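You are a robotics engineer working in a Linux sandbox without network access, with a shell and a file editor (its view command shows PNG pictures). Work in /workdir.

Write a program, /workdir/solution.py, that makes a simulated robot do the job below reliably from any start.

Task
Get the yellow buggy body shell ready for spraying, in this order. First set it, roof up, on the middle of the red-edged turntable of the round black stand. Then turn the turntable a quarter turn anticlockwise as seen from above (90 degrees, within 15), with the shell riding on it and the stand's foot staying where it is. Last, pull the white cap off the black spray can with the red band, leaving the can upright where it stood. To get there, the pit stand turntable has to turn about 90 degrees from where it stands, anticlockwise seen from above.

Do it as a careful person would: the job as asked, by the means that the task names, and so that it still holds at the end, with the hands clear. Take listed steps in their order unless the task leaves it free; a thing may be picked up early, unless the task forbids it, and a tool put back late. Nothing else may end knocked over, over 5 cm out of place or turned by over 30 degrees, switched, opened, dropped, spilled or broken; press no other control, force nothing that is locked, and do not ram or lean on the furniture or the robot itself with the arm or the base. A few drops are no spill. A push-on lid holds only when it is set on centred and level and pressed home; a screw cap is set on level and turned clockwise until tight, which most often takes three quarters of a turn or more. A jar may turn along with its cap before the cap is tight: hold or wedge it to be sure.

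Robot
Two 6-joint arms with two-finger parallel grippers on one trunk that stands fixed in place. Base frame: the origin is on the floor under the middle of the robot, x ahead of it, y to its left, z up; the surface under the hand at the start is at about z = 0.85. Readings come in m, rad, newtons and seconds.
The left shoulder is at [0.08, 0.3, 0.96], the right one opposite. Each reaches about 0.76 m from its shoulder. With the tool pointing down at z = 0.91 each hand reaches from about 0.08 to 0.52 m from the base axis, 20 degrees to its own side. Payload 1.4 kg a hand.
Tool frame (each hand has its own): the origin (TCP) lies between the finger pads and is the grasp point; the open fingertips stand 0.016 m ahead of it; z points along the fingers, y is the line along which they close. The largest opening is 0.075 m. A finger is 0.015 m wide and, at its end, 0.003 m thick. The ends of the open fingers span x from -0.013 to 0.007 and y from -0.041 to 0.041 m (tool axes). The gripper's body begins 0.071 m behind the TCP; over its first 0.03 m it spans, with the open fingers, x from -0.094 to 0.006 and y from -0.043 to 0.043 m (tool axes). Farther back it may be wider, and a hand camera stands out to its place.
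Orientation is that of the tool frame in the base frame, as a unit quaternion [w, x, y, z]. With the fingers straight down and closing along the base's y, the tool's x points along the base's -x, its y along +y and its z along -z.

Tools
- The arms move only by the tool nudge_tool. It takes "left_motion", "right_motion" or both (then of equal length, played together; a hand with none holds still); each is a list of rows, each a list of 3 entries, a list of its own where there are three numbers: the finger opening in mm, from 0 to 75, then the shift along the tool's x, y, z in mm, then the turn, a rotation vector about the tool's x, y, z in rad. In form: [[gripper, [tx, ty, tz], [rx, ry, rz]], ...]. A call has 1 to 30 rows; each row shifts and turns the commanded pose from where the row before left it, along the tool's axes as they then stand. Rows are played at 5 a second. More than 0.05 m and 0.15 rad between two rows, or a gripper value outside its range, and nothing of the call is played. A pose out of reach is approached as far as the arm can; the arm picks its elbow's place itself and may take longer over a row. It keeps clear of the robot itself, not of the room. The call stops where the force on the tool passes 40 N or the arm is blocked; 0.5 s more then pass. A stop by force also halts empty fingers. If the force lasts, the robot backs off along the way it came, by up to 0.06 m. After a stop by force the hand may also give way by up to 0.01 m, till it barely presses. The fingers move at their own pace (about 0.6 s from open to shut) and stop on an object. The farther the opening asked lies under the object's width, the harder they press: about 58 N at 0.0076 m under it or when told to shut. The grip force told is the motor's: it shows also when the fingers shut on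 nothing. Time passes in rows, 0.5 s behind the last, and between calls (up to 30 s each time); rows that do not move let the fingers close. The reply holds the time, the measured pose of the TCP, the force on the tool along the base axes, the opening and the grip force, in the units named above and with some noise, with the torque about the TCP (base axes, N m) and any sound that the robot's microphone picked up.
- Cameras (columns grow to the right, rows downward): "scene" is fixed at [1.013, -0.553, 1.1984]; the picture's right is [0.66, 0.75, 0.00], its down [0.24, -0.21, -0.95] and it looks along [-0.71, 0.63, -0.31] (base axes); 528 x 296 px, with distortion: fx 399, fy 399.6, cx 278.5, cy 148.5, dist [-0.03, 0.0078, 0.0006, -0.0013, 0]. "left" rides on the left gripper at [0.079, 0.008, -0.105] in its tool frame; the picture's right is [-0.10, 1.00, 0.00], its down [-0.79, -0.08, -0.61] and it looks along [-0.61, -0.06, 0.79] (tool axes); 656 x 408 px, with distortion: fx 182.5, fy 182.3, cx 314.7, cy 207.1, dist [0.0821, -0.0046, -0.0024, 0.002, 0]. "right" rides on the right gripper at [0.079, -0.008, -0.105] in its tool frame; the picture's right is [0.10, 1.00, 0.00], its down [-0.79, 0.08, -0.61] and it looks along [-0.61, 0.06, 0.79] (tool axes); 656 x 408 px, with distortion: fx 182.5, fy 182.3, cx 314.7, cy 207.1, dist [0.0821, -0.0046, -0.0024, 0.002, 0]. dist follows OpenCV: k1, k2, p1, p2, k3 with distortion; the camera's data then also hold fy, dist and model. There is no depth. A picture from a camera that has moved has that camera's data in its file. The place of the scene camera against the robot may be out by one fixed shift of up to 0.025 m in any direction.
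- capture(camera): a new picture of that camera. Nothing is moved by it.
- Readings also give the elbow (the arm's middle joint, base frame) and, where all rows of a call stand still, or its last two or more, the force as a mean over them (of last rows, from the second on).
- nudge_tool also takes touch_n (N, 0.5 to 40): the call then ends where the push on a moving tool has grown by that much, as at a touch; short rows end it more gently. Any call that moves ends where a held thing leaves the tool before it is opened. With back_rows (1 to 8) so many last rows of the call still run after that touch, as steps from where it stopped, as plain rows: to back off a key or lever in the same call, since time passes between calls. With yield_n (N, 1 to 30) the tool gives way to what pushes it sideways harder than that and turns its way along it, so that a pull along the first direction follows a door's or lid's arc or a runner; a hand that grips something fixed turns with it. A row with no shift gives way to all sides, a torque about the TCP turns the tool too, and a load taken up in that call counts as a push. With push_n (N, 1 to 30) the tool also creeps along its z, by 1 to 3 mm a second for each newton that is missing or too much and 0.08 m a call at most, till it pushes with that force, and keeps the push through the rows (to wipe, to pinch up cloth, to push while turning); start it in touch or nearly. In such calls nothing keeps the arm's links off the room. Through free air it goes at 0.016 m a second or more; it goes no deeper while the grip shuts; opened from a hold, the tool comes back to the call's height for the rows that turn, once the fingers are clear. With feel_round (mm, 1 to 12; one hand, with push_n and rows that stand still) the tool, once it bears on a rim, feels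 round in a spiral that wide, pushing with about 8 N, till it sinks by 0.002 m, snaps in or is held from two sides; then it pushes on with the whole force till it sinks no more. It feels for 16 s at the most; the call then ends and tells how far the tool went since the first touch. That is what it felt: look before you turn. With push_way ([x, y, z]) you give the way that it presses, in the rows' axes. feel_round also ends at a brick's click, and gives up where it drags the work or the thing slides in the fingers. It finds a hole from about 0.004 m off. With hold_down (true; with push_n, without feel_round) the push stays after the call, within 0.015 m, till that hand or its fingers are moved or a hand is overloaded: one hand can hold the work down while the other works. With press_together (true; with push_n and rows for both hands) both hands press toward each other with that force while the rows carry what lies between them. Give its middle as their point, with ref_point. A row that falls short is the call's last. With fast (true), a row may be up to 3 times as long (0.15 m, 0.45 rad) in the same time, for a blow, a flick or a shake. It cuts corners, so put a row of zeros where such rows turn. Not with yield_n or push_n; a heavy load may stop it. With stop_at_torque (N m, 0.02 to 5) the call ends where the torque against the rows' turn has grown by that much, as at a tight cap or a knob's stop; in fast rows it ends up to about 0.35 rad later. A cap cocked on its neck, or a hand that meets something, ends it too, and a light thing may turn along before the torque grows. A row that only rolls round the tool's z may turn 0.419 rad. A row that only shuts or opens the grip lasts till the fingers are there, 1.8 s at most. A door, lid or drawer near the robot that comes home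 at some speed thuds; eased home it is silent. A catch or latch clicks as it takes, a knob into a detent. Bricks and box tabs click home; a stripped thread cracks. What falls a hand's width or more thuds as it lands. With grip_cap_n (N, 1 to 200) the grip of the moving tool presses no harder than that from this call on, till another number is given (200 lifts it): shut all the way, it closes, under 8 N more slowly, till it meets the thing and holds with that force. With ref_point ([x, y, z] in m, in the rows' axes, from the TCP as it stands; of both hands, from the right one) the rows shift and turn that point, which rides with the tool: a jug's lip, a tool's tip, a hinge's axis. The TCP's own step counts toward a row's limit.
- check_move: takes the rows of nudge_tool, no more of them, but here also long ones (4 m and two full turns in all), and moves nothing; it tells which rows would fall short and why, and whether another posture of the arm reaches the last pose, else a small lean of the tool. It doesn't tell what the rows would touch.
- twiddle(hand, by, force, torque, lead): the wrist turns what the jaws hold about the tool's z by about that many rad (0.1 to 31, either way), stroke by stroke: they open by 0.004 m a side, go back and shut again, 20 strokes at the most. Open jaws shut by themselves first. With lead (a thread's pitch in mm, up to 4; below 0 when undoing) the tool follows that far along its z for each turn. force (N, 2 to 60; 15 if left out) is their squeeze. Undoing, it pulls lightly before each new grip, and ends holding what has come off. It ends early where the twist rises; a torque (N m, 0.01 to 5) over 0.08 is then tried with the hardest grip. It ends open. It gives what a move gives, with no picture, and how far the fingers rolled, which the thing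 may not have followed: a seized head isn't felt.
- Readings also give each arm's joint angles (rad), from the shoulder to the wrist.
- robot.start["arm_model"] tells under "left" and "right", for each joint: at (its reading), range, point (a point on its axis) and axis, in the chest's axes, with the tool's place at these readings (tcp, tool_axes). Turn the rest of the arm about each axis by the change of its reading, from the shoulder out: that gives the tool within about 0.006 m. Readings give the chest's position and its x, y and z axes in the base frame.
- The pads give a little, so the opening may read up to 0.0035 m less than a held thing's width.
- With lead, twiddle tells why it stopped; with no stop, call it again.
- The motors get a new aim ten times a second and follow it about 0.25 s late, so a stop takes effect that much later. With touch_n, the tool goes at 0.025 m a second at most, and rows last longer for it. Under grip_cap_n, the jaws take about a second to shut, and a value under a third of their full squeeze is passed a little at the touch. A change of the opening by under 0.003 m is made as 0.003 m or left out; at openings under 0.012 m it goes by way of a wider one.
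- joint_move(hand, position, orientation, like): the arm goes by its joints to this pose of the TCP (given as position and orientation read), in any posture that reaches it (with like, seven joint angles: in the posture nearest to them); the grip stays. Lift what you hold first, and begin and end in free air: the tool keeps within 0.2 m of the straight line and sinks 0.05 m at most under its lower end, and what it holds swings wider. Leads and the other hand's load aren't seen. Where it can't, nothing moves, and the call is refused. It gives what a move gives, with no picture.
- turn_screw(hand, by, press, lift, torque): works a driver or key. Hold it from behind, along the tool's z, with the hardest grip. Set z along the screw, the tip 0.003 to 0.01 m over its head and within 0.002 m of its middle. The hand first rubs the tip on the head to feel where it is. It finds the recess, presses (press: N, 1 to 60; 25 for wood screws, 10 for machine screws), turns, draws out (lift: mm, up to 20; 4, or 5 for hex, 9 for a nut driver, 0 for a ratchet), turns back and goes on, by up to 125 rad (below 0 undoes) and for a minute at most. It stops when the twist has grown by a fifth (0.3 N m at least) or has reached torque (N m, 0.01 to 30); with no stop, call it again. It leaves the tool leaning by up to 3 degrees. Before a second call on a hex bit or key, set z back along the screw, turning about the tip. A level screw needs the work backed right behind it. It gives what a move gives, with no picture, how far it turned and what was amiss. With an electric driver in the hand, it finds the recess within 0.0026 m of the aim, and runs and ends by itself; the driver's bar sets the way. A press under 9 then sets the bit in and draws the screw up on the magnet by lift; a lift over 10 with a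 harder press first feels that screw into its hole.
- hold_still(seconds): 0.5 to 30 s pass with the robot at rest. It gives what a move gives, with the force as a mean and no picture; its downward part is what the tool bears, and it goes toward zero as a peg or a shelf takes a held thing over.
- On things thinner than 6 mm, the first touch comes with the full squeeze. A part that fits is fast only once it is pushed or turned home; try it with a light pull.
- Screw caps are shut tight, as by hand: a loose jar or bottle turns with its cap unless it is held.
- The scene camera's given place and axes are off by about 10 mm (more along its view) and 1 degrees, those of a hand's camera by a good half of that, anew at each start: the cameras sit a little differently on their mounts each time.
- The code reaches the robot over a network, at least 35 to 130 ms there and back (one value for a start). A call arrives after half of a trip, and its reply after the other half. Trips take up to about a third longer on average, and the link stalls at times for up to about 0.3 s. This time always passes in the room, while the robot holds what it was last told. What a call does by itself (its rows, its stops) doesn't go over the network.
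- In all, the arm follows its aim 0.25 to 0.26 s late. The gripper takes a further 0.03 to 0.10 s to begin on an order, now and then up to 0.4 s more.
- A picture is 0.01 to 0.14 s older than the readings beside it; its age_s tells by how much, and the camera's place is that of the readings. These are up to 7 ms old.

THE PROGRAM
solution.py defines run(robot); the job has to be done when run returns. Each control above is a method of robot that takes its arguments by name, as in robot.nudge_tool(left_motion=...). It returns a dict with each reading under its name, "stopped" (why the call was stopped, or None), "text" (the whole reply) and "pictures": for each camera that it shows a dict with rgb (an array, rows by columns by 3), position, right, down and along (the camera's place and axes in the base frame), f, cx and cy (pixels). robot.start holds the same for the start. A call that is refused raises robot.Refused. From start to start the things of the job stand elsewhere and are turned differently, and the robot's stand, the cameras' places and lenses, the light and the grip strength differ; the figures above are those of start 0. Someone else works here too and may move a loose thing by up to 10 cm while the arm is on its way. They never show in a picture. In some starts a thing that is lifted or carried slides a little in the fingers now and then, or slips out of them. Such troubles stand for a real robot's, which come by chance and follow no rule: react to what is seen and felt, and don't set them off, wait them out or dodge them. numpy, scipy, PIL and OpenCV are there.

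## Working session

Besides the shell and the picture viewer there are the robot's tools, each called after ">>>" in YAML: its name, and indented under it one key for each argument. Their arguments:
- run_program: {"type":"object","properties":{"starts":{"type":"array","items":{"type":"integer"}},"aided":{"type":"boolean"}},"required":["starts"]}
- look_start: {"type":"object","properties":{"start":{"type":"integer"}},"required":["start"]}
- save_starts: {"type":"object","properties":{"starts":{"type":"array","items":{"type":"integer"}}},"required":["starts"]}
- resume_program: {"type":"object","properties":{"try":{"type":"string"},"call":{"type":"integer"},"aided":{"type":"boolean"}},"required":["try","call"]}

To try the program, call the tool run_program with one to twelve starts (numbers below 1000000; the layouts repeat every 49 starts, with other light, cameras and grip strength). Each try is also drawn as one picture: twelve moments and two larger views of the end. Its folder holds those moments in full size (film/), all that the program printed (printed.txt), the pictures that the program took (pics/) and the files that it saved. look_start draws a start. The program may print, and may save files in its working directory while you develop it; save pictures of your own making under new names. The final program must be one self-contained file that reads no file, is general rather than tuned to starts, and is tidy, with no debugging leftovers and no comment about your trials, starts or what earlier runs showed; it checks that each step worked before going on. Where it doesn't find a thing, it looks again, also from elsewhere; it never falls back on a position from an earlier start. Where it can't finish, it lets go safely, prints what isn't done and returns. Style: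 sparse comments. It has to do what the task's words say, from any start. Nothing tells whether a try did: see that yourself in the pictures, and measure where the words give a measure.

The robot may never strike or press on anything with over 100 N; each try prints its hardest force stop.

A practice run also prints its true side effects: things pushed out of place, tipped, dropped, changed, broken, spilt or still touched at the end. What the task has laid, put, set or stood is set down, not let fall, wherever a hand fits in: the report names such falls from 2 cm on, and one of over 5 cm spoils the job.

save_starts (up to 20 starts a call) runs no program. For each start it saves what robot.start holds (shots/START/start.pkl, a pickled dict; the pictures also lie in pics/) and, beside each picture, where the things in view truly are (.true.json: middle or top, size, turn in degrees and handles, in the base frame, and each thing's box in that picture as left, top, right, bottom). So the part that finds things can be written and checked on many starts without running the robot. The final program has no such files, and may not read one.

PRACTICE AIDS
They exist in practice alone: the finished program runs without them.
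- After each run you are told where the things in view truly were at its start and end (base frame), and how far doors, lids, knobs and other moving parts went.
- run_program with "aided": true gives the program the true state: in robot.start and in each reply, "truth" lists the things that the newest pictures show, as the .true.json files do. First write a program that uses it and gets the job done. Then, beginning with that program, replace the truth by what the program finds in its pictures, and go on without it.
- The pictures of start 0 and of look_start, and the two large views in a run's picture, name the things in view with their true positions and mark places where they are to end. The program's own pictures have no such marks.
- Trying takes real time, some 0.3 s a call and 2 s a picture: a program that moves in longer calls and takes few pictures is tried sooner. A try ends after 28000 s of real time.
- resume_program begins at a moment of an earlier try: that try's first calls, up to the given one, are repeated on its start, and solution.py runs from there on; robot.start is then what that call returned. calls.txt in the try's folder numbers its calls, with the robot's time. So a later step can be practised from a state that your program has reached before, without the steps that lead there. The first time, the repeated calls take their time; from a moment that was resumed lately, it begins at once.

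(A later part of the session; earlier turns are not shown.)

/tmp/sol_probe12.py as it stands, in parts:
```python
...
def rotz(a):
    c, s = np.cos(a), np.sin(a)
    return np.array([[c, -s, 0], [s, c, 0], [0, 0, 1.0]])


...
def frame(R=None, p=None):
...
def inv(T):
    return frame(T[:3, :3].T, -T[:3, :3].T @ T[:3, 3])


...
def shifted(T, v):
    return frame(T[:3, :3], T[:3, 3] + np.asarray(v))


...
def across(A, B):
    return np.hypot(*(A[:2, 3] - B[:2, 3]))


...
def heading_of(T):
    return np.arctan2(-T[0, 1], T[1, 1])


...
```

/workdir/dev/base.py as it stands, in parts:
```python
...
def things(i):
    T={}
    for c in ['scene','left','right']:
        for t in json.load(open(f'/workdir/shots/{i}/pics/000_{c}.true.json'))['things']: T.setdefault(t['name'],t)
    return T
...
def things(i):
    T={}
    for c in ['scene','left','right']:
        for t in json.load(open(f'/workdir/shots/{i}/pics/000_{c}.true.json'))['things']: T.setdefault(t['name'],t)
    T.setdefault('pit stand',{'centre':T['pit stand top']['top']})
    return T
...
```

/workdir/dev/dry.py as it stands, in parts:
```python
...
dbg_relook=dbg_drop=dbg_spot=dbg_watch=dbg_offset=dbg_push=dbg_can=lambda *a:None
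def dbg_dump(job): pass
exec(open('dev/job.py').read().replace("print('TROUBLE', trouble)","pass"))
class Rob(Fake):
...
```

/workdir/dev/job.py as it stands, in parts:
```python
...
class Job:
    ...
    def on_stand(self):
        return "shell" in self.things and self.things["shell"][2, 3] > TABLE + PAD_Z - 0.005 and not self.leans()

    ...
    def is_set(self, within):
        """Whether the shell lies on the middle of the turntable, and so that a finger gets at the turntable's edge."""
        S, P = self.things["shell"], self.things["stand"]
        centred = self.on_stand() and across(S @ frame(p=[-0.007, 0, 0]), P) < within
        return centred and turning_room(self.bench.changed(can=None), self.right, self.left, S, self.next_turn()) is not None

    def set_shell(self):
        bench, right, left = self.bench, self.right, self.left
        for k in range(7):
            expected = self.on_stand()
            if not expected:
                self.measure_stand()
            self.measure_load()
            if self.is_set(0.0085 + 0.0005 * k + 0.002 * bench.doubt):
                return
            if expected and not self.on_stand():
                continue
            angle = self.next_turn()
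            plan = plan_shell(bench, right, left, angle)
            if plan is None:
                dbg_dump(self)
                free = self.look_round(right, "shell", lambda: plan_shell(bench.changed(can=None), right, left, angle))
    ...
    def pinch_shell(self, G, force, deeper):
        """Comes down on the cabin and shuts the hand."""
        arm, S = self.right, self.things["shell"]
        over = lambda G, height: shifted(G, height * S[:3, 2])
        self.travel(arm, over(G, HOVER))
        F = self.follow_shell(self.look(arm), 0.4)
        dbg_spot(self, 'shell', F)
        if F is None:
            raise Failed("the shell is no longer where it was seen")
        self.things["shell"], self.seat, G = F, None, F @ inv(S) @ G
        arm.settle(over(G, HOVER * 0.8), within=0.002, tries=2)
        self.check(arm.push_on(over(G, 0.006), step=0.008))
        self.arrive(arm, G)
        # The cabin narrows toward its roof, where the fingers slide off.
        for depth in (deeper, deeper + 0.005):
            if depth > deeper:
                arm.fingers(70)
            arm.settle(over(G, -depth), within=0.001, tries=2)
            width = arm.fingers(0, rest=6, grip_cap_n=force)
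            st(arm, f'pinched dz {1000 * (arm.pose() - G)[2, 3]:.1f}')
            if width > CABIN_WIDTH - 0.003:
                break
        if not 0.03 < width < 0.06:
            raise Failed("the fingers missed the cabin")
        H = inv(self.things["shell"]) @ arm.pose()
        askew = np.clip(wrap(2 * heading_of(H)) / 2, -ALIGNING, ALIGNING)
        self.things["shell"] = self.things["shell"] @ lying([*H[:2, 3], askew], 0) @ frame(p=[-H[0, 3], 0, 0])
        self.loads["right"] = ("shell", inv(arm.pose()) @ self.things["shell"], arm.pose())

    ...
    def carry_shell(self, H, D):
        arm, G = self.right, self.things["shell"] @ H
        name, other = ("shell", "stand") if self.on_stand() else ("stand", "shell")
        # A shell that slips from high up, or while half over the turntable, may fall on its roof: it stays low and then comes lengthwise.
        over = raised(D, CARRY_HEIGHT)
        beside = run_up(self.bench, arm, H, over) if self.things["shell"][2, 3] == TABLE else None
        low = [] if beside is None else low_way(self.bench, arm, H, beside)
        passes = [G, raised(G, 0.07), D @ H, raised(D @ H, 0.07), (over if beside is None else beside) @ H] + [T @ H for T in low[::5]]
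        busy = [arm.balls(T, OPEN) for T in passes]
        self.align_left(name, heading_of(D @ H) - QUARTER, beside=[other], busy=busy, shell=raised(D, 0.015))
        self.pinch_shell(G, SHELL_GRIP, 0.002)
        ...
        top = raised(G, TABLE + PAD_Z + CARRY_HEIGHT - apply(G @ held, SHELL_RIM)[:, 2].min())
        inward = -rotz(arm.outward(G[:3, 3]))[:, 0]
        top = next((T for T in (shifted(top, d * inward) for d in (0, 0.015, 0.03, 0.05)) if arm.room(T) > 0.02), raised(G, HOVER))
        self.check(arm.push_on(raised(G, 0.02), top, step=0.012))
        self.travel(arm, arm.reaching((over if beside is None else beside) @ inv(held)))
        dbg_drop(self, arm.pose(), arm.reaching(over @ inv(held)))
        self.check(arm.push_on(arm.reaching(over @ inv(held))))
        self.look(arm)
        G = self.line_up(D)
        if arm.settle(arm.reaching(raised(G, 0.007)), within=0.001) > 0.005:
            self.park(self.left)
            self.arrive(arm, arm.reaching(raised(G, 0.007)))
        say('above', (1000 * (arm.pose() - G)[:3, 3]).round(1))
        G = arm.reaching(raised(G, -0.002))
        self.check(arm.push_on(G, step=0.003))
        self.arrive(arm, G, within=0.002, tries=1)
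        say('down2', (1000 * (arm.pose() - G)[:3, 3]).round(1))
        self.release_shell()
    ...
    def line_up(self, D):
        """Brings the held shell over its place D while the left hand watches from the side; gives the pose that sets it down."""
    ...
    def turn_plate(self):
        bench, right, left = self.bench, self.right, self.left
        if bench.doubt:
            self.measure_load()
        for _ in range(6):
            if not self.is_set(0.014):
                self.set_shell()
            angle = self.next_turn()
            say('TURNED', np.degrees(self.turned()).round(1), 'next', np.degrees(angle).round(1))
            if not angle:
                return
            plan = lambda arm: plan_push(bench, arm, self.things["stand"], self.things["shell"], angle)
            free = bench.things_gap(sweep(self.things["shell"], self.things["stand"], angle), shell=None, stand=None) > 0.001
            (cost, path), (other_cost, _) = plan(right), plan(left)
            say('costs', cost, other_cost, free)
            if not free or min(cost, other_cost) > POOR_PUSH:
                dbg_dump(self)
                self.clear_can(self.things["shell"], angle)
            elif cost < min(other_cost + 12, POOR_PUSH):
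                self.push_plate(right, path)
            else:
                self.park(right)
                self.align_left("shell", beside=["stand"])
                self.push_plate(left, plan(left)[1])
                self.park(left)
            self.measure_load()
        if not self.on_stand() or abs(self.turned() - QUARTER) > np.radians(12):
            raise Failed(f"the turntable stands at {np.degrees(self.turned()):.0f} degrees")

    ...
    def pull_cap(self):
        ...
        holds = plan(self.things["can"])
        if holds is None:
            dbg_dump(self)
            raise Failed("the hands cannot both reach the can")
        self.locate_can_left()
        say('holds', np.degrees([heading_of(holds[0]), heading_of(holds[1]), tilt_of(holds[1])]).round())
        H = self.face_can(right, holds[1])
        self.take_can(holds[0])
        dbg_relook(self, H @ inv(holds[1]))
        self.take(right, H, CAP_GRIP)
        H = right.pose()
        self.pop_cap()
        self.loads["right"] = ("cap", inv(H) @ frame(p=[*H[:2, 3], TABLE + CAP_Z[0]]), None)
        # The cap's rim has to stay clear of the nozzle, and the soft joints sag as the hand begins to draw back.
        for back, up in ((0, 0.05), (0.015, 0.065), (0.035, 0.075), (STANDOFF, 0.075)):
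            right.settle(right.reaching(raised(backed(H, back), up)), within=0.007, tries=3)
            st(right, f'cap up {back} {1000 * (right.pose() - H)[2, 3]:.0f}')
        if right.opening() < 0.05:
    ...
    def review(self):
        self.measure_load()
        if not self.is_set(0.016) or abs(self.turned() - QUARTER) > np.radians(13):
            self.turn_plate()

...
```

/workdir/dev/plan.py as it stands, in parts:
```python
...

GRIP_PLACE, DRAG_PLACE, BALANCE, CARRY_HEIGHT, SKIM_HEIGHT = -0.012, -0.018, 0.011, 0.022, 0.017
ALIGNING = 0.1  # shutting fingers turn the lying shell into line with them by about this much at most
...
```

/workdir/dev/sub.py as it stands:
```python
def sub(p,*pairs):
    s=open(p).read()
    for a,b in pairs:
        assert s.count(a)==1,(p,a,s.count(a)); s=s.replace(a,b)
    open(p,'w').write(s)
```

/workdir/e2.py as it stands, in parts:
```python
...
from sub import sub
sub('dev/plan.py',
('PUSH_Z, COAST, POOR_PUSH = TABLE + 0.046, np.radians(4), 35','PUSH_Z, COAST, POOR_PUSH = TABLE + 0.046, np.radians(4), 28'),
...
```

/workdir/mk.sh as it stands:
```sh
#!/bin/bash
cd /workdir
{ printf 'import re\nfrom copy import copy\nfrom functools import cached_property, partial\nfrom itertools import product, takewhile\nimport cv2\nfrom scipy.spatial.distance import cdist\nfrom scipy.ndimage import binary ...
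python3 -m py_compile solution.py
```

```bash
cd /workdir && cp dev/job.py dev/job_c15.py && cp dev/plan.py dev/plan_c15.py && cat dev/sub.py && python3 - <<'E'
import sys; sys.path.insert(0,'dev')
from sub import sub
sub('dev/job.py',
("        dbg_relook(self, H @ inv(holds[1]))\n",""),
("""        centred = self.on_stand() and across(S @ frame(p=[-0.007, 0, 0]), P) < within
""","""        centred = self.on_stand() and across(S, P) < within
"""),
("self.is_set(0.0085 + 0.0005 * k + 0.002 * bench.doubt)","self.is_set(0.012 + 0.001 * k + 0.001 * bench.doubt)"),
("if not self.is_set(0.014):","if not self.is_set(0.019):"),
("if not self.is_set(0.016) or","if not self.is_set(0.021) or"),
("""        self.things["shell"], self.seat, G = F, None, F @ inv(S) @ G
""","""        if self.on_stand():
            self.things["stand"] = shifted(self.things["stand"], (F - S)[:3, 3])
        self.things["shell"], self.seat, G = F, None, F @ inv(S) @ G
"""),
("""        arm, G = self.right, self.things["shell"] @ H
        name, other""","""        arm, G, P = self.right, self.things["shell"] @ H, self.things["stand"]
        name, other"""),
("""        G = self.line_up(D)
        if arm.settle""","""        G = self.line_up(self.things["stand"] @ inv(P) @ D)
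        # The soft joints let the hand creep outward as it comes down.
        G = shifted(G, -0.0025 * rotz(heading_of(G))[:, 0])
        if arm.settle"""),
)
sub('dev/plan.py',("-0.012, -0.018, 0.011, 0.022, 0.017","-0.012, -0.018, 0.009, 0.022, 0.017"))
E
grep -n "def align_left" -A12 dev/job.py | head -20; grep -n "def heading_of" -A4 dev/*.py | head -8; cat dev/dry.sh; sed -n 1,80p dev/dry.py | cut -c1-220
```

```text
def sub(p,*pairs):
    s=open(p).read()
    for a,b in pairs:
        assert s.count(a)==1,(p,a,s.count(a)); s=s.replace(a,b)
    open(p,'w').write(s)
171:    def align_left(self, name, *args, **options):
172-        """Measures a thing with the left hand, and makes that hand's places agree with the right one's there."""
173-        arm, T = self.left, self.things[name]
174-        sight = self.locate(arm, name, *args, **options)
175-        shift = (T - self.things[name])[:3, 3]
176-        if np.linalg.norm(shift) > 0.04:
177-            raise Failed(f"the {name} is no longer where it was seen")
178-        arm.shift += shift
179-        sight.pose, self.things[name], self.agreeing = shifted(sight.pose, shift), T, [self.right, arm]
180-        self.bench.note(sight)
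181-
182-    def look_round(self, arm, name, plan):
183-        """Gives the first plan that comes up while the hand looks at the mat round a thing from one side after another."""
dev/arm.py:34:def heading_of(T):
dev/arm.py-35-    return np.arctan2(-T[0, 1], T[1, 1])
dev/arm.py-36-
dev/arm.py-37-
dev/arm.py-38-def backed(T, distance):
--
dev/arm_c10.py:34:def heading_of(T):
dev/arm_c10.py-35-    return np.arctan2(-T[0, 1], T[1, 1])
#!/bin/bash
cd /workdir; export OMP_NUM_THREADS=1
python3 dev/dry.py $1 $2 $(seq 0 2 48) > /tmp/dry_a.txt 2>&1 & python3 dev/dry.py $1 $2 $(seq 1 2 47) > /tmp/dry_b.txt 2>&1; wait
cat /tmp/dry_a.txt /tmp/dry_b.txt | sort -n | sed 's/np.float64//g' > /tmp/dry_$1_$2.txt; grep -E "FAILED|room|gap|TROUBLE|Error|line" /tmp/dry_$1_$2.txt | cut -c1-330; echo "$(grep -c ' ok ' /tmp/dry_$1_$2.txt) ok"
"""Dry run of the whole job with perfect sight: finds plans and routes that fail. usage: dry.py SEED MOVE STARTS"""
exec(open('dev/base.py').read())
import traceback
LOG=[]
def say(*a): LOG.append(' '.join(map(str,a)))
def st(*a): pass
dbg_relook=dbg_drop=dbg_spot=dbg_watch=dbg_offset=dbg_push=dbg_can=lambda *a:None
def dbg_dump(job): pass
exec(open('dev/job.py').read().replace("print('TROUBLE', trouble)","pass"))
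class Rob(Fake):
    class Refused(Exception): pass
class S_:
    levelled=True
    def __init__(s,arm): s.pose=arm.pose()@arm.mount; s.view=arm.lens
    def cover(s,*a): pass
    def project(s,P): return s.view.project(P,s.pose)
    def shows(s,px,m=3): return s.view.inside(px,m)
track_shell=lambda sight,S,**k:(S,1.)
fit_stand=lambda sight,T,*a,**k:(T,np.array([[20,20],[15,15]]))
fit_plate=lambda sight,T,*a,**k:(T,.9,100)
end_offset=lambda *a:0
track_can=lambda sight,C,capped=True:C
CUR={}
def put(arm,T):
    x,y,z,w=Rotation.from_matrix(T[:3,:3]).as_quat(); arm.latest[arm.side+'_orientation']=[w,x,y,z]; arm.latest[arm.side+'_position']=T[:3,3].copy()
def send(self,commands,step=.02,turn=.08,rest=0,**o):
    job=CUR['job']; poses=[self.command]
    for T in commands: poses+=spaced(poses[-1],T,max(step,.012),turn)
    who=[f.name for f in traceback.extract_stack() if f.filename=='<string>' and f.name in Job.__dict__][-2:]
    for T in poses[1:]:
        put(self,T); room=self.kin.solve(T)[1]
        if room<CUR['room'][0]: CUR['room']=(round(room,3),self.side,who,[f.lineno for f in traceback.extract_stack() if f.filename=='<string>' and f.name in Job.__dict__][-1],T[:3,3].round(3),round(np.degrees(tilt_of(T)
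        if 'travel' in who or 'survey' in who:
            b=self.balls(self.pose(),self.opening()); load=job.loads.get(self.side)
            g=min(CUR['B'].changed(**job.things).gap(b,**({load[0]:None} if load else {})),ball_gap(b,self.other.balls(self.other.pose(),self.other.opening())))
            if g<CUR['gap'][0]: CUR['gap']=(round(g,3),self.side,who)
    self.command=poses[-1]; CUR['t']+=.2*(len(poses)+rest)+.5; self.latest['stopped']=None; self.latest['text']=''
    w=self.grip/1000
    if w==0:
        if 'pinch_shell' in who: w=.044
        elif 'take' in who: w=.064
        elif self.opening()<.07: w=self.opening()
    self.latest[self.side+'_opening']=w
Arm.send=send
def look(self,arm,calibrate=False): CUR['looks']+=1; rebare(self); return S_(arm)
def rebare(job):
    B=CUR['B']; b=job.bench; b.left_end=B.left_end
    if CUR['looks']<=2 or True:
        t=B.changed(**job.things); t.eyes={**B.eyes,**b.eyes}; m=CUR['mat'].copy()
        for n in t.things:
            if n!='cap' and n not in [l[0] for l in job.loads.values()]: m&=~t.footprint(n,.006,True)
        b.bare|=m
Job.look=look
def spot(self,sight,name):
    T=self.things.get(name,CUR['B'].things[name])
    if not sight.shows(sight.project(apply(T,OUTLINES[name]))).mean()>.8: return False
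    self.things[name]=T; self.bench.eyes[name]=sight.pose[:3,3]; return True
Job.spot=spot; Job.glimpse_can=lambda self,sight:self.spot(sight,"can")
Bench.note=lambda *a,**k:None
def pop_cap(self):
    self.cap_off=True; self.right.send([raised(self.right.command,.02)])
Job.pop_cap=pop_cap
def layout(i,seed,move):
    rng=np.random.default_rng(seed*1000+i); B,_,_=world(i); s=B.things['stand'][:3,3]
    X,Y=CELLS[...,0]-s[0],CELLS[...,1]-s[1]; rect=lambda x0,x1,y0,y1:(X>x0)&(X<x1)&(Y>y0)&(Y<y1)
    mat=rect(-.175,.3,-.65,.39)&~rect(.135,1,-.5,-.27)&~rect(.09,.16,-.04,.15)&~rect(.13,1,.17,1)&~rect(.18,1,-.14,-.085)
    moved=''
    for name in ([] if move=='-' else [rng.choice(move.split(','))]):
        for _ in range(200):
            a=rng.uniform(0,2*np.pi); d=rng.uniform(.03,.1)*np.array([np.cos(a),np.sin(a),0]); T=shifted(B.things[name],d)@frame(rotz(rng.normal(0,.2)))
            if name=='can': T=frame(p=T[:3,3])
            o=outline(name,T); o2=np.vstack([o,*[o+[*e,0,0] for e in .01*SIDES]])
            if sample(mat.astype(np.uint8),on_map(o2[:,:3])).all() and B.things_gap(o,**{name:None})>.02: B.things[name]=T; moved=f'{name}{(d[:2]*100).round()}'; break
    return B,mat,rng,moved
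def dry(i,seed,move):
    B,mat,rng,moved=layout(i,seed,move); del LOG[:]
    job=Job(Rob(i)); CUR.update(job=job,B=B,mat=mat,room=(9,),gap=(9,),t=0,looks=0); job.left.latest['time_s']=0
    for A in (job.left,job.right):
        A.dbg=(0,0); A.offsets=np.zeros(7); A.shift=np.zeros(3); T0=A.pose(); A.offsets=rng.normal(0,1,7)*READING_SPREAD[:7]; A.shift=np.array([*(T0-A.pose())[:2,3],rng.normal(-.001,.002)])
    t=time.time(); res='ok'
```

```bash
cd /workdir && ./mk.sh job && (dev/dry.sh 1 - > /tmp/dry_out.txt 2>&1 &)
```

```text
(no output)
```

>>> run_program:
  starts: [2045,2046,2047,2048,2049,2050,2051,2052,2053,2054,2055,2056]

```text
start 2045: the program ran to its end; ended at 306 s after 182 calls; force stops 0; side effects: none; picture: runs/072_start2045/film.png
truly, at the start (base frame, m): buggy body shell middle [0.479, -0.268, 0.872], turned -153.0 degrees; pit stand top top [0.57, -0.05, 0.902], turned -90.0 degrees; pit stand turntable middle [0.57, -0.05, 0.897], turned to -0.0 degrees (shut 0.0, open 360.0); red spray paint can middle [0.574, 0.246, 0.939], turned 116.0 degrees; lid middle [0.574, 0.246, 1.023], turned 116.0 degrees; pit stand middle [0.57, -0.05, 0.871], turned -90.0 degrees; kitchen scale middle [0.79, 0.24, 0.859], turned -90.0 degrees; pliers middle [0.688, 0.008, 0.858], turned -84.0 degrees; ribbed front wheel middle [0.74, -0.5, 0.877], turned 0.0 degrees; front suspension arm middle [0.738, -0.463, 0.875], turned to -0.1 degrees (shut -2.0, open 11.0); tie rod middle [0.755, -0.468, 0.877], slid to -0.0 (shut -0.007, open 0.007); front suspension arm middle [0.736, -0.386, 0.875], turned to -0.1 degrees (shut -2.0, open 11.0); ribbed front wheel middle [0.738, -0.352, 0.877], turned -3.0 degrees; steering bellcrank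 middle [0.765, -0.434, 0.872], turned to -0.0 degrees (shut -25.0, open 25.0); steering bellcrank middle [0.764, -0.414, 0.872], turned to -0.0 degrees (shut -25.0, open 25.0)
truly, at the end (base frame, m): buggy body shell middle [0.58, -0.057, 0.924], turned 48.0 degrees; pit stand top top [0.57, -0.05, 0.902], turned 0.0 degrees; pit stand turntable middle [0.57, -0.05, 0.897], turned to 89.5 degrees (shut 0.0, open 360.0); red spray paint can middle [0.572, 0.245, 0.939], turned 115.0 degrees; lid middle [0.448, 0.091, 0.876], turned 92.0 degrees
truly, parts that move: pit stand turntable turns from 0 (shut) to 360 (open) degrees: -0 at the start, -0.2 to 89.5 on the way, 89.5 at the end; front suspension arm turns from -2 (shut) to 11 (open) degrees: -0.1 at the start, -0.1 to -0.1 on the way, -0.1 at the end; tie rod slides from -7 (shut) to 7 (open) mm: -0 at the start, -0 to -0 on the way, -0 at the end; front suspension arm turns from -2 (shut) to 11 (open) degrees: -0.1 at the start, -0.1 to -0.1 on the way, -0.1 at the end; steering bellcrank turns from -25 (shut) to 25 (open) degrees: -0 at the start, -0 to -0 on the way, -0 at the end; steering bellcrank turns from -25 (shut) to 25 (open) degrees: -0 at the start, -0 to -0 on the way, -0 at the end; kitchen scale tare button slides from 0 (shut) to 2 (open) mm: -0 at the start, -0 to -0 on the way, -0 at the end; servo tester switch slides from 0 (shut) to 8 (open) mm: 0 at the start, 0 to 0 on the way, 0 at the end

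start 2046: the program ran to its end; ended at 225 s after 134 calls; force stops 0; side effects: none; picture: runs/072_start2046/film.png
truly, at the start (base frame, m): buggy body shell middle [0.478, -0.258, 0.872], turned 6.0 degrees; pit stand top top [0.57, -0.05, 0.902], turned -90.0 degrees; pit stand turntable middle [0.57, -0.05, 0.897], turned to -0.0 degrees (shut 0.0, open 360.0); red spray paint can middle [0.481, 0.243, 0.939], turned -67.0 degrees; lid middle [0.481, 0.243, 1.023], turned -67.0 degrees; ribbed front wheel middle [0.74, -0.5, 0.877], turned 0.0 degrees; steering knuckle middle [0.74, -0.49, 0.877], turned to -0.0 degrees (shut -25.0, open 25.0); front suspension arm middle [0.738, -0.463, 0.875], turned to -0.1 degrees (shut -2.0, open 11.0); front suspension arm middle [0.736, -0.386, 0.875], turned to -0.1 degrees (shut -2.0, open 11.0); ribbed front wheel middle [0.738, -0.352, 0.877], turned -3.0 degrees; pit stand middle [0.57, -0.05, 0.871], turned -90.0 degrees; steering bellcrank middle [0.764, -0.414, 0.872], turned to -0.0 degrees (shut -25.0, open 25.0)
truly, at the end (base frame, m): buggy body shell middle [0.578, -0.058, 0.924], turned 52.0 degrees; pit stand top top [0.57, -0.05, 0.902], turned 4.0 degrees; pit stand turntable middle [0.57, -0.05, 0.897], turned to 94.3 degrees (shut 0.0, open 360.0); red spray paint can middle [0.481, 0.243, 0.939], turned -67.0 degrees; lid middle [0.474, 0.094, 0.876], turned -120.0 degrees
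truly, parts that move: pit stand turntable turns from 0 (shut) to 360 (open) degrees: -0 at the start, -0 to 94.3 on the way, 94.3 at the end; steering knuckle turns from -25 (shut) to 25 (open) degrees: -0 at the start, -0 to -0 on the way, -0 at the end; front suspension arm turns from -2 (shut) to 11 (open) degrees: -0.1 at the start, -0.1 to -0.1 on the way, -0.1 at the end; front suspension arm turns from -2 (shut) to 11 (open) degrees: -0.1 at the start, -0.1 to -0.1 on the way, -0.1 at the end; steering bellcrank turns from -25 (shut) to 25 (open) degrees: -0 at the start, -0 to -0 on the way, -0 at the end; servo tester switch slides from 0 (shut) to 8 (open) mm: 0 at the start, 0 to 0 on the way, 0 at the end; servo tester knob turns from -70 (shut) to 70 (open) degrees: -0 at the start, -0 to -0 on the way, -0 at the end; front suspension arm turns from -2 (shut) to 11 (open) degrees: -0.1 at the start, -0.1 to -0.1 on the way, -0.1 at the end

start 2047: the program ran to its end; ended at 253 s after 153 calls; force stops 0; side effects: none; picture: runs/072_start2047/film.png
truly, at the start (base frame, m): buggy body shell middle [0.566, -0.258, 0.872], turned -3.0 degrees; pit stand top top [0.57, -0.05, 0.902], turned -90.0 degrees; pit stand turntable middle [0.57, -0.05, 0.897], turned to -0.0 degrees (shut 0.0, open 360.0); red spray paint can middle [0.446, 0.222, 0.939], turned 36.0 degrees; lid middle [0.446, 0.222, 1.023], turned 36.0 degrees; pit stand middle [0.57, -0.05, 0.871], turned -90.0 degrees; ribbed front wheel middle [0.738, -0.352, 0.877], turned -3.0 degrees; front suspension arm middle [0.736, -0.386, 0.875], turned to -0.1 degrees (shut -2.0, open 11.0); steering rack middle [0.752, -0.424, 0.87], slid to -0.0 (shut -0.007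, open 0.007); front suspension arm middle [0.738, -0.463, 0.875], turned to -0.1 degrees (shut -2.0, open 11.0); steering bellcrank middle [0.764, -0.414, 0.872], turned to -0.0 degrees (shut -25.0, open 25.0); steering bellcrank middle [0.765, -0.434, 0.872], turned to -0.0 degrees (shut -25.0, open 25.0); steering knuckle middle [0.74, -0.49, 0.877], turned to -0.0 degrees (shut -25.0, open 25.0); ribbed front wheel middle [0.74, -0.5, 0.877], turned 0.0 degrees; servo tester switch middle [0.772, -0.161, 0.868], slid to 0.0 (shut 0.0, open 0.008); kitchen scale tare button middle [0.704, 0.185, 0.869], slid to -0.0 (shut 0.0, open 0.002)
truly, at the end (base frame, m): buggy body shell middle [0.579, -0.055, 0.924], turned 47.0 degrees; pit stand top top [0.57, -0.05, 0.902], turned -1.0 degrees; pit stand turntable middle [0.57, -0.05, 0.897], turned to 88.4 degrees (shut 0.0, open 360.0); red spray paint can middle [0.447, 0.222, 0.939], turned 36.0 degrees; lid middle [0.461, 0.076, 0.876], turned -11.0 degrees
truly, parts that move: pit stand turntable turns from 0 (shut) to 360 (open) degrees: -0 at the start, -0.2 to 88.4 on the way, 88.4 at the end; front suspension arm turns from -2 (shut) to 11 (open) degrees: -0.1 at the start, -0.1 to -0.1 on the way, -0.1 at the end; steering rack slides from -7 (shut) to 7 (open) mm: -0 at the start, -0 to -0 on the way, -0 at the end; front suspension arm turns from -2 (shut) to 11 (open) degrees: -0.1 at the start, -0.1 to -0.1 on the way, -0.1 at the end; steering bellcrank turns from -25 (shut) to 25 (open) degrees: -0 at the start, -0 to -0 on the way, -0 at the end; steering bellcrank turns from -25 (shut) to 25 (open) degrees: -0 at the start, -0 to -0 on the way, -0 at the end; steering knuckle turns from -25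 (shut) to 25 (open) degrees: -0 at the start, -0 to -0 on the way, -0 at the end; servo tester switch slides from 0 (shut) to 8 (open) mm: 0 at the start, 0 to 0 on the way, 0 at the end

start 2048: the program ran to its end; ended at 559 s after 300 calls; force stops 0; side effects: none; picture: runs/072_start2048/film.png
truly, at the start (base frame, m): buggy body shell middle [0.411, -0.358, 0.872], turned -158.0 degrees; pit stand top top [0.52, -0.05, 0.902], turned -90.0 degrees; pit stand turntable middle [0.52, -0.05, 0.897], turned to -0.0 degrees (shut 0.0, open 360.0); red spray paint can middle [0.379, 0.168, 0.939], turned -100.0 degrees; lid middle [0.379, 0.168, 1.023], turned -100.0 degrees; kitchen scale middle [0.74, 0.24, 0.859], turned -90.0 degrees; pliers middle [0.638, 0.008, 0.858], turned -84.0 degrees; pit stand middle [0.52, -0.05, 0.871], turned -90.0 degrees; ribbed front wheel middle [0.69, -0.5, 0.877], turned 0.0 degrees; front suspension arm middle [0.688, -0.463, 0.875], turned to -0.1 degrees (shut -2.0, open 11.0); tie rod middle [0.705, -0.468, 0.877], slid to -0.0 (shut -0.007, open 0.007); front suspension arm middle [0.686, -0.386, 0.875], turned to -0.1 degrees (shut -2.0, open 11.0); steering bellcrank middle [0.715, -0.434, 0.872], turned to -0.0 degrees (shut -25.0, open 25.0); steering knuckle middle [0.688, -0.358, 0.877], turned to -0.0 degrees (shut -25.0, open 25.0); steering bellcrank middle [0.714, -0.414, 0.872], turned to -0.0 degrees (shut -25.0, open 25.0); ribbed front wheel middle [0.688, -0.352, 0.877], turned -3.0 degrees
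truly, at the end (base frame, m): buggy body shell middle [0.54, -0.06, 0.924], turned -48.0 degrees; pit stand top top [0.548, -0.053, 0.902], turned 3.0 degrees; pit stand turntable middle [0.548, -0.053, 0.897], turned to 68.7 degrees (shut 0.0, open 360.0); red spray paint can middle [0.38, 0.167, 0.939], turned -98.0 degrees; lid middle [0.432, 0.031, 0.876], turned -132.0 degrees; ribbed front wheel middle [0.688, -0.352, 0.877], turned -3.0 degrees; front suspension arm middle [0.686, -0.386, 0.875], turned to -0.1 degrees (shut -2.0, open 11.0); pit stand middle [0.548, -0.053, 0.871], turned -66.0 degrees; kitchen scale tare button middle [0.654, 0.185, 0.869], slid to -0.0 (shut 0.0, open 0.002)
truly, parts that move: pit stand turntable turns from 0 (shut) to 360 (open) degrees: -0 at the start, -1.9 to 89.3 on the way, 68.7 at the end; front suspension arm turns from -2 (shut) to 11 (open) degrees: -0.1 at the start, -0.1 to -0.1 on the way, -0.1 at the end; tie rod slides from -7 (shut) to 7 (open) mm: -0 at the start, -0 to -0 on the way, -0 at the end; front suspension arm turns from -2 (shut) to 11 (open) degrees: -0.1 at the start, -0.1 to -0.1 on the way, -0.1 at the end; steering bellcrank turns from -25 (shut) to 25 (open) degrees: -0 at the start, -0 to -0 on the way, -0 at the end; steering knuckle turns from -25 (shut) to 25 (open) degrees: -0 at the start, -0 to -0 on the way, -0 at the end; steering bellcrank turns from -25 (shut) to 25 (open) degrees: -0 at the start, -0 to -0 on the way, -0 at the end; drag link slides from -6 (shut) to 6 (open) mm: -0 at the start, -0 to -0 on the way, -0 at the end

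start 2049: the program ran to its end; ended at 246 s after 146 calls; force stops 0; side effects: none; picture: runs/072_start2049/film.png
truly, at the start (base frame, m): buggy body shell middle [0.593, -0.458, 0.872], turned -43.0 degrees; pit stand top top [0.62, -0.1, 0.902], turned -90.0 degrees; pit stand turntable middle [0.62, -0.1, 0.897], turned to -0.0 degrees (shut 0.0, open 360.0); red spray paint can middle [0.629, 0.095, 0.939], turned 138.0 degrees; lid middle [0.629, 0.095, 1.023], turned 138.0 degrees; kitchen scale tare button middle [0.754, 0.135, 0.869], slid to -0.0 (shut 0.0, open 0.002)
truly, at the end (base frame, m): buggy body shell middle [0.629, -0.105, 0.924], turned 46.0 degrees; pit stand top top [0.62, -0.1, 0.902], turned -2.0 degrees; pit stand turntable middle [0.62, -0.1, 0.897], turned to 87.7 degrees (shut 0.0, open 360.0); red spray paint can middle [0.629, 0.095, 0.939], turned 138.0 degrees; lid middle [0.507, 0.028, 0.876], turned 114.0 degrees
truly, parts that move: pit stand turntable turns from 0 (shut) to 360 (open) degrees: -0 at the start, -0.2 to 87.7 on the way, 87.7 at the end; kitchen scale tare button slides from 0 (shut) to 2 (open) mm: -0 at the start, -0 to -0 on the way, -0 at the end; servo tester knob turns from -70 (shut) to 70 (open) degrees: -0 at the start, -0 to -0 on the way, -0 at the end; front suspension arm turns from -2 (shut) to 11 (open) degrees: -0.1 at the start, -0.1 to -0.1 on the way, -0.1 at the end; tie rod slides from -7 (shut) to 7 (open) mm: -0 at the start, -0 to -0 on the way, -0 at the end; servo tester switch slides from 0 (shut) to 8 (open) mm: 0 at the start, 0 to 0 on the way, 0 at the end; front suspension arm turns from -2 (shut) to 11 (open) degrees: -0.1 at the start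, -0.1 to -0.1 on the way, -0.1 at the end; front suspension arm turns from -2 (shut) to 11 (open) degrees: -0.1 at the start, -0.1 to -0.1 on the way, -0.1 at the end

start 2050: the program ran to its end; ended at 233 s after 142 calls; force stops 0; side effects: none; picture: runs/072_start2050/film.png
truly, at the start (base frame, m): buggy body shell middle [0.631, -0.315, 0.872], turned -149.0 degrees; pit stand top top [0.62, -0.1, 0.902], turned -90.0 degrees; pit stand turntable middle [0.62, -0.1, 0.897], turned to -0.0 degrees (shut 0.0, open 360.0); red spray paint can middle [0.584, 0.042, 0.939], turned -58.0 degrees; pit stand middle [0.62, -0.1, 0.871], turned -90.0 degrees; lid middle [0.584, 0.042, 1.023], turned -58.0 degrees; kitchen scale tare button middle [0.754, 0.135, 0.869], slid to -0.0 (shut 0.0, open 0.002); ribbed front wheel middle [0.788, -0.402, 0.877], turned -3.0 degrees; steering knuckle middle [0.788, -0.408, 0.877], turned to -0.0 degrees (shut -25.0, open 25.0); front suspension arm middle [0.786, -0.436, 0.875], turned to -0.1 degrees (shut -2.0, open 11.0); tie rod middle [0.802, -0.431, 0.877], slid to -0.0 (shut -0.007, open 0.007); pliers middle [0.738, -0.042, 0.858], turned -84.0 degrees; servo tester switch middle [0.822, -0.211, 0.868], slid to 0.0 (shut 0.0, open 0.008); front suspension arm middle [0.788, -0.513, 0.875], turned to -0.1 degrees (shut -2.0, open 11.0); servo tester knob middle [0.839, -0.215, 0.872], turned to -0.0 degrees (shut -70.0, open 70.0)
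truly, at the end (base frame, m): buggy body shell middle [0.629, -0.101, 0.924], turned 51.0 degrees; pit stand top top [0.62, -0.1, 0.902], turned 2.0 degrees; pit stand turntable middle [0.62, -0.1, 0.897], turned to 92.1 degrees (shut 0.0, open 360.0); red spray paint can middle [0.585, 0.042, 0.939], turned -58.0 degrees; lid middle [0.537, -0.224, 0.876], turned -122.0 degrees
truly, parts that move: pit stand turntable turns from 0 (shut) to 360 (open) degrees: -0 at the start, -0.4 to 92.1 on the way, 92.1 at the end; kitchen scale tare button slides from 0 (shut) to 2 (open) mm: -0 at the start, -0 to -0 on the way, -0 at the end; steering knuckle turns from -25 (shut) to 25 (open) degrees: -0 at the start, -0 to -0 on the way, -0 at the end; front suspension arm turns from -2 (shut) to 11 (open) degrees: -0.1 at the start, -0.1 to -0.1 on the way, -0.1 at the end; tie rod slides from -7 (shut) to 7 (open) mm: -0 at the start, -0 to -0 on the way, -0 at the end; servo tester switch slides from 0 (shut) to 8 (open) mm: 0 at the start, 0 to 0 on the way, 0 at the end; front suspension arm turns from -2 (shut) to 11 (open) degrees: -0.1 at the start, -0.1 to -0.1 on the way, -0.1 at the end; servo tester knob turns from -70 (shut) to 70 (open) degrees: -0 at the start, -0 to -0 on the way, -0 at the end

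start 2051: the program ran to its end; ended at 250 s after 145 calls; force stops 0; side effects: none; picture: runs/072_start2051/film.png
truly, at the start (base frame, m): buggy body shell middle [0.571, -0.324, 0.872], turned -4.0 degrees; pit stand top top [0.57, -0.1, 0.902], turned -90.0 degrees; pit stand turntable middle [0.57, -0.1, 0.897], turned to -0.0 degrees (shut 0.0, open 360.0); red spray paint can middle [0.605, 0.153, 0.939], turned -166.0 degrees; lid middle [0.605, 0.153, 1.023], turned -166.0 degrees; kitchen scale tare button middle [0.704, 0.135, 0.869], slid to -0.0 (shut 0.0, open 0.002); kitchen scale middle [0.79, 0.19, 0.859], turned -90.0 degrees; pit stand middle [0.57, -0.1, 0.871], turned -90.0 degrees; pliers middle [0.688, -0.042, 0.858], turned -84.0 degrees; front suspension arm middle [0.736, -0.436, 0.875], turned to -0.1 degrees (shut -2.0, open 11.0)
truly, at the end (base frame, m): buggy body shell middle [0.577, -0.104, 0.924], turned 50.0 degrees; pit stand top top [0.57, -0.1, 0.902], turned 1.0 degrees; pit stand turntable middle [0.57, -0.1, 0.897], turned to 91.3 degrees (shut 0.0, open 360.0); red spray paint can middle [0.606, 0.153, 0.939], turned -166.0 degrees; lid middle [0.487, 0.095, 0.876], turned -171.0 degrees; pit stand middle [0.57, -0.1, 0.871], turned -90.0 degrees
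truly, parts that move: pit stand turntable turns from 0 (shut) to 360 (open) degrees: -0 at the start, -0.4 to 91.3 on the way, 91.3 at the end; kitchen scale tare button slides from 0 (shut) to 2 (open) mm: -0 at the start, -0 to -0 on the way, -0 at the end; front suspension arm turns from -2 (shut) to 11 (open) degrees: -0.1 at the start, -0.1 to -0.1 on the way, -0.1 at the end; servo tester switch slides from 0 (shut) to 8 (open) mm: 0 at the start, 0 to 0 on the way, 0 at the end; servo tester knob turns from -70 (shut) to 70 (open) degrees: -0 at the start, -0 to -0 on the way, -0 at the end; steering knuckle turns from -25 (shut) to 25 (open) degrees: -0 at the start, -0 to -0 on the way, -0 at the end; tie rod slides from -7 (shut) to 7 (open) mm: -0 at the start, -0 to -0 on the way, -0 at the end; front suspension arm turns from -2 (shut) to 11 (open) degrees: -0.1 at the start, -0.1 to -0.1 on the way, -0.1 at the end

start 2052: the program ran to its end; ended at 228 s after 136 calls; force stops 0; side effects: none; picture: runs/072_start2052/film.png
truly, at the start (base frame, m): buggy body shell middle [0.545, -0.308, 0.872], turned -59.0 degrees; pit stand top top [0.62, -0.1, 0.902], turned -90.0 degrees; pit stand turntable middle [0.62, -0.1, 0.897], turned to -0.0 degrees (shut 0.0, open 360.0); red spray paint can middle [0.539, 0.11, 0.939], turned -158.0 degrees; lid middle [0.539, 0.11, 1.023], turned -158.0 degrees
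truly, at the end (base frame, m): buggy body shell middle [0.626, -0.111, 0.924], turned 47.0 degrees; pit stand top top [0.62, -0.1, 0.902], turned -2.0 degrees; pit stand turntable middle [0.62, -0.1, 0.897], turned to 87.6 degrees (shut 0.0, open 360.0); red spray paint can middle [0.54, 0.11, 0.939], turned -158.0 degrees; lid middle [0.513, -0.203, 0.876], turned 155.0 degrees
truly, parts that move: pit stand turntable turns from 0 (shut) to 360 (open) degrees: -0 at the start, -0.2 to 87.6 on the way, 87.6 at the end; servo tester knob turns from -70 (shut) to 70 (open) degrees: -0 at the start, -0 to -0 on the way, -0 at the end; front suspension arm turns from -2 (shut) to 11 (open) degrees: -0.1 at the start, -0.1 to -0.1 on the way, -0.1 at the end; tie rod slides from -7 (shut) to 7 (open) mm: -0 at the start, -0 to -0 on the way, -0 at the end; steering bellcrank turns from -25 (shut) to 25 (open) degrees: -0 at the start, -0 to -0 on the way, -0 at the end; servo tester switch slides from 0 (shut) to 8 (open) mm: 0 at the start, 0 to 0 on the way, 0 at the end; kitchen scale tare button slides from 0 (shut) to 2 (open) mm: -0 at the start, -0 to -0 on the way, -0 at the end; front suspension arm turns from -2 (shut) to 11 (open) degrees: -0.1 at the start, -0.1 to -0.1 on the way, -0.1 at the end

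start 2053: the program ran to its end; ended at 329 s after 177 calls; force stops 0; side effects: none; picture: runs/072_start2053/film.png
truly, at the start (base frame, m): buggy body shell middle [0.579, -0.311, 0.872], turned 43.0 degrees; pit stand top top [0.57, -0.1, 0.902], turned -90.0 degrees; pit stand turntable middle [0.57, -0.1, 0.897], turned to -0.0 degrees (shut 0.0, open 360.0); red spray paint can middle [0.551, 0.097, 0.939], turned 122.0 degrees; lid middle [0.551, 0.097, 1.023], turned 122.0 degrees; kitchen scale tare button middle [0.704, 0.135, 0.869], slid to -0.0 (shut 0.0, open 0.002); kitchen scale middle [0.79, 0.19, 0.859], turned -90.0 degrees; pit stand middle [0.57, -0.1, 0.871], turned -90.0 degrees; pliers middle [0.688, -0.042, 0.858], turned -84.0 degrees
truly, at the end (base frame, m): buggy body shell middle [0.565, -0.098, 0.924], turned -129.0 degrees; pit stand top top [0.57, -0.1, 0.902], turned 2.0 degrees; pit stand turntable middle [0.57, -0.1, 0.897], turned to 91.4 degrees (shut 0.0, open 360.0); red spray paint can middle [0.551, 0.097, 0.939], turned 122.0 degrees; lid middle [0.442, 0.012, 0.876], turned 79.0 degrees; pit stand middle [0.57, -0.1, 0.871], turned -90.0 degrees
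truly, parts that move: pit stand turntable turns from 0 (shut) to 360 (open) degrees: -0 at the start, -0.1 to 91.4 on the way, 91.4 at the end; kitchen scale tare button slides from 0 (shut) to 2 (open) mm: -0 at the start, -0 to -0 on the way, -0 at the end; servo tester switch slides from 0 (shut) to 8 (open) mm: 0 at the start, 0 to 0 on the way, 0 at the end; servo tester knob turns from -70 (shut) to 70 (open) degrees: -0 at the start, -0 to -0 on the way, -0 at the end; front suspension arm turns from -2 (shut) to 11 (open) degrees: -0.1 at the start, -0.1 to -0.1 on the way, -0.1 at the end; tie rod slides from -7 (shut) to 7 (open) mm: -0 at the start, -0 to -0 on the way, -0 at the end; steering rack slides from -7 (shut) to 7 (open) mm: -0 at the start, -0 to -0 on the way, -0 at the end; steering bellcrank turns from -25 (shut) to 25 (open) degrees: -0 at the start, -0 to -0 on the way, -0 at the end
TROUBLE a move was stopped: stopped in row 23 (right hand): the held thing left the tool; the commanded pose is now the measured one
TROUBLE a move was stopped: stopped in row 7 (right hand): the held thing left the tool; the commanded pose is now the measured one

start 2054: the program ran to its end; ended at 522 s after 286 calls; force stops 0; side effects: none; picture: runs/072_start2054/film.png
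truly, at the start (base frame, m): buggy body shell middle [0.556, -0.329, 0.872], turned 82.0 degrees; pit stand top top [0.62, -0.05, 0.902], turned -90.0 degrees; pit stand turntable middle [0.62, -0.05, 0.897], turned to -0.0 degrees (shut 0.0, open 360.0); red spray paint can middle [0.568, 0.268, 0.939], turned 179.0 degrees; lid middle [0.568, 0.268, 1.023], turned 179.0 degrees
truly, at the end (base frame, m): buggy body shell middle [0.611, -0.041, 0.924], turned -129.0 degrees; pit stand top top [0.621, -0.05, 0.902], turned 0.0 degrees; pit stand turntable middle [0.621, -0.05, 0.897], turned to 89.6 degrees (shut 0.0, open 360.0); red spray paint can middle [0.567, 0.269, 0.939], turned 167.0 degrees; lid middle [0.535, -0.162, 0.876], turned 94.0 degrees
truly, parts that move: pit stand turntable turns from 0 (shut) to 360 (open) degrees: -0 at the start, -1.4 to 89.6 on the way, 89.6 at the end; servo tester switch slides from 0 (shut) to 8 (open) mm: 0 at the start, 0 to 0 on the way, 0 at the end; servo tester knob turns from -70 (shut) to 70 (open) degrees: -0 at the start, -0 to -0 on the way, -0 at the end; front suspension arm turns from -2 (shut) to 11 (open) degrees: -0.1 at the start, -0.1 to -0.1 on the way, -0.1 at the end; steering bellcrank turns from -25 (shut) to 25 (open) degrees: -0 at the start, -0 to -0 on the way, -0 at the end; kitchen scale tare button slides from 0 (shut) to 2 (open) mm: -0 at the start, -0 to -0 on the way, -0 at the end; front suspension arm turns from -2 (shut) to 11 (open) degrees: -0.1 at the start, -0.1 to -0.1 on the way, -0.1 at the end; front suspension arm turns from -2 (shut) to 11 (open) degrees: -0.1 at the start, -0.1 to -0.1 on the way, -0.1 at the end
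TROUBLE a move was stopped: stopped in row 15 (right hand): the held thing left the tool; the commanded pose is now the measured one
TROUBLE a move was stopped: stopped in row 5 (right hand): the held thing left the tool; the commanded pose is now the measured one
TROUBLE a move was stopped: stopped in row 6 (right hand): the held thing left the tool; the commanded pose is now the measured one
TROUBLE a move was stopped: stopped in row 3 (right hand): the held thing left the tool; the commanded pose is now the measured one

start 2055: the program ran to its end; ended at 274 s after 159 calls; force stops 0; side effects: none; picture: runs/072_start2055/film.png
truly, at the start (base frame, m): buggy body shell middle [0.604, -0.329, 0.872], turned 70.0 degrees; pit stand top top [0.62, -0.05, 0.902], turned -90.0 degrees; pit stand turntable middle [0.62, -0.05, 0.897], turned to -0.0 degrees (shut 0.0, open 360.0); red spray paint can middle [0.495, 0.119, 0.939], turned -151.0 degrees; lid middle [0.495, 0.119, 1.023], turned -151.0 degrees; pit stand middle [0.62, -0.05, 0.871], turned -90.0 degrees; pliers middle [0.738, 0.008, 0.858], turned -84.0 degrees; kitchen scale middle [0.84, 0.24, 0.859], turned -90.0 degrees
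truly, at the end (base frame, m): buggy body shell middle [0.615, -0.044, 0.924], turned -127.0 degrees; pit stand top top [0.62, -0.05, 0.902], turned 4.0 degrees; pit stand turntable middle [0.62, -0.05, 0.897], turned to 93.9 degrees (shut 0.0, open 360.0); red spray paint can middle [0.495, 0.119, 0.939], turned -151.0 degrees; lid middle [0.535, -0.171, 0.876], turned 150.0 degrees
truly, parts that move: pit stand turntable turns from 0 (shut) to 360 (open) degrees: -0 at the start, -0 to 93.9 on the way, 93.9 at the end; servo tester knob turns from -70 (shut) to 70 (open) degrees: -0 at the start, -0 to -0 on the way, -0 at the end; front suspension arm turns from -2 (shut) to 11 (open) degrees: -0.1 at the start, -0.1 to -0.1 on the way, -0.1 at the end; steering bellcrank turns from -25 (shut) to 25 (open) degrees: -0 at the start, -0 to -0 on the way, -0 at the end; servo tester switch slides from 0 (shut) to 8 (open) mm: 0 at the start, 0 to 0 on the way, 0 at the end; kitchen scale tare button slides from 0 (shut) to 2 (open) mm: -0 at the start, -0 to -0 on the way, -0 at the end; front suspension arm turns from -2 (shut) to 11 (open) degrees: -0.1 at the start, -0.1 to -0.1 on the way, -0.1 at the end; front suspension arm turns from -2 (shut) to 11 (open) degrees: -0.1 at the start, -0.1 to -0.1 on the way, -0.1 at the end
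TROUBLE a move was stopped: stopped in row 7 (right hand): the held thing left the tool; the commanded pose is now the measured one

start 2056: the program ran to its end; ended at 314 s after 184 calls; force stops 0; side effects: none; picture: runs/072_start2056/film.png
truly, at the start (base frame, m): buggy body shell middle [0.524, -0.35, 0.872], turned 165.0 degrees; pit stand top top [0.57, -0.1, 0.902], turned -90.0 degrees; pit stand turntable middle [0.57, -0.1, 0.897], turned to -0.0 degrees (shut 0.0, open 360.0); red spray paint can middle [0.516, 0.113, 0.939], turned -50.0 degrees; lid middle [0.516, 0.113, 1.023], turned -50.0 degrees; kitchen scale tare button middle [0.704, 0.135, 0.869], slid to -0.0 (shut 0.0, open 0.002); kitchen scale middle [0.79, 0.19, 0.859], turned -90.0 degrees; ribbed front wheel middle [0.74, -0.55, 0.877], turned 0.0 degrees; front suspension arm middle [0.738, -0.513, 0.875], turned to -0.1 degrees (shut -2.0, open 11.0); pit stand middle [0.57, -0.1, 0.871], turned -90.0 degrees; pliers middle [0.688, -0.042, 0.858], turned -84.0 degrees
truly, at the end (base frame, m): buggy body shell middle [0.573, -0.09, 0.924], turned -130.0 degrees; pit stand top top [0.573, -0.101, 0.902], turned -1.0 degrees; pit stand turntable middle [0.573, -0.101, 0.897], turned to 88.8 degrees (shut 0.0, open 360.0); red spray paint can middle [0.517, 0.112, 0.939], turned -49.0 degrees; lid middle [0.481, -0.226, 0.876], turned -95.0 degrees; pit stand middle [0.573, -0.101, 0.871], turned -89.0 degrees
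truly, parts that move: pit stand turntable turns from 0 (shut) to 360 (open) degrees: -0 at the start, -3.2 to 88.8 on the way, 88.8 at the end; kitchen scale tare button slides from 0 (shut) to 2 (open) mm: -0 at the start, -0 to -0 on the way, -0 at the end; front suspension arm turns from -2 (shut) to 11 (open) degrees: -0.1 at the start, -0.1 to -0.1 on the way, -0.1 at the end; servo tester switch slides from 0 (shut) to 8 (open) mm: 0 at the start, 0 to 0 on the way, 0 at the end; servo tester knob turns from -70 (shut) to 70 (open) degrees: -0 at the start, -0 to -0 on the way, -0 at the end; steering bellcrank turns from -25 (shut) to 25 (open) degrees: -0 at the start, -0 to -0 on the way, -0 at the end; tie rod slides from -7 (shut) to 7 (open) mm: -0 at the start, -0 to -0 on the way, -0 at the end; front suspension arm turns from -2 (shut) to 11 (open) degrees: -0.1 at the start, -0.1 to -0.1 on the way, -0.1 at the end
```

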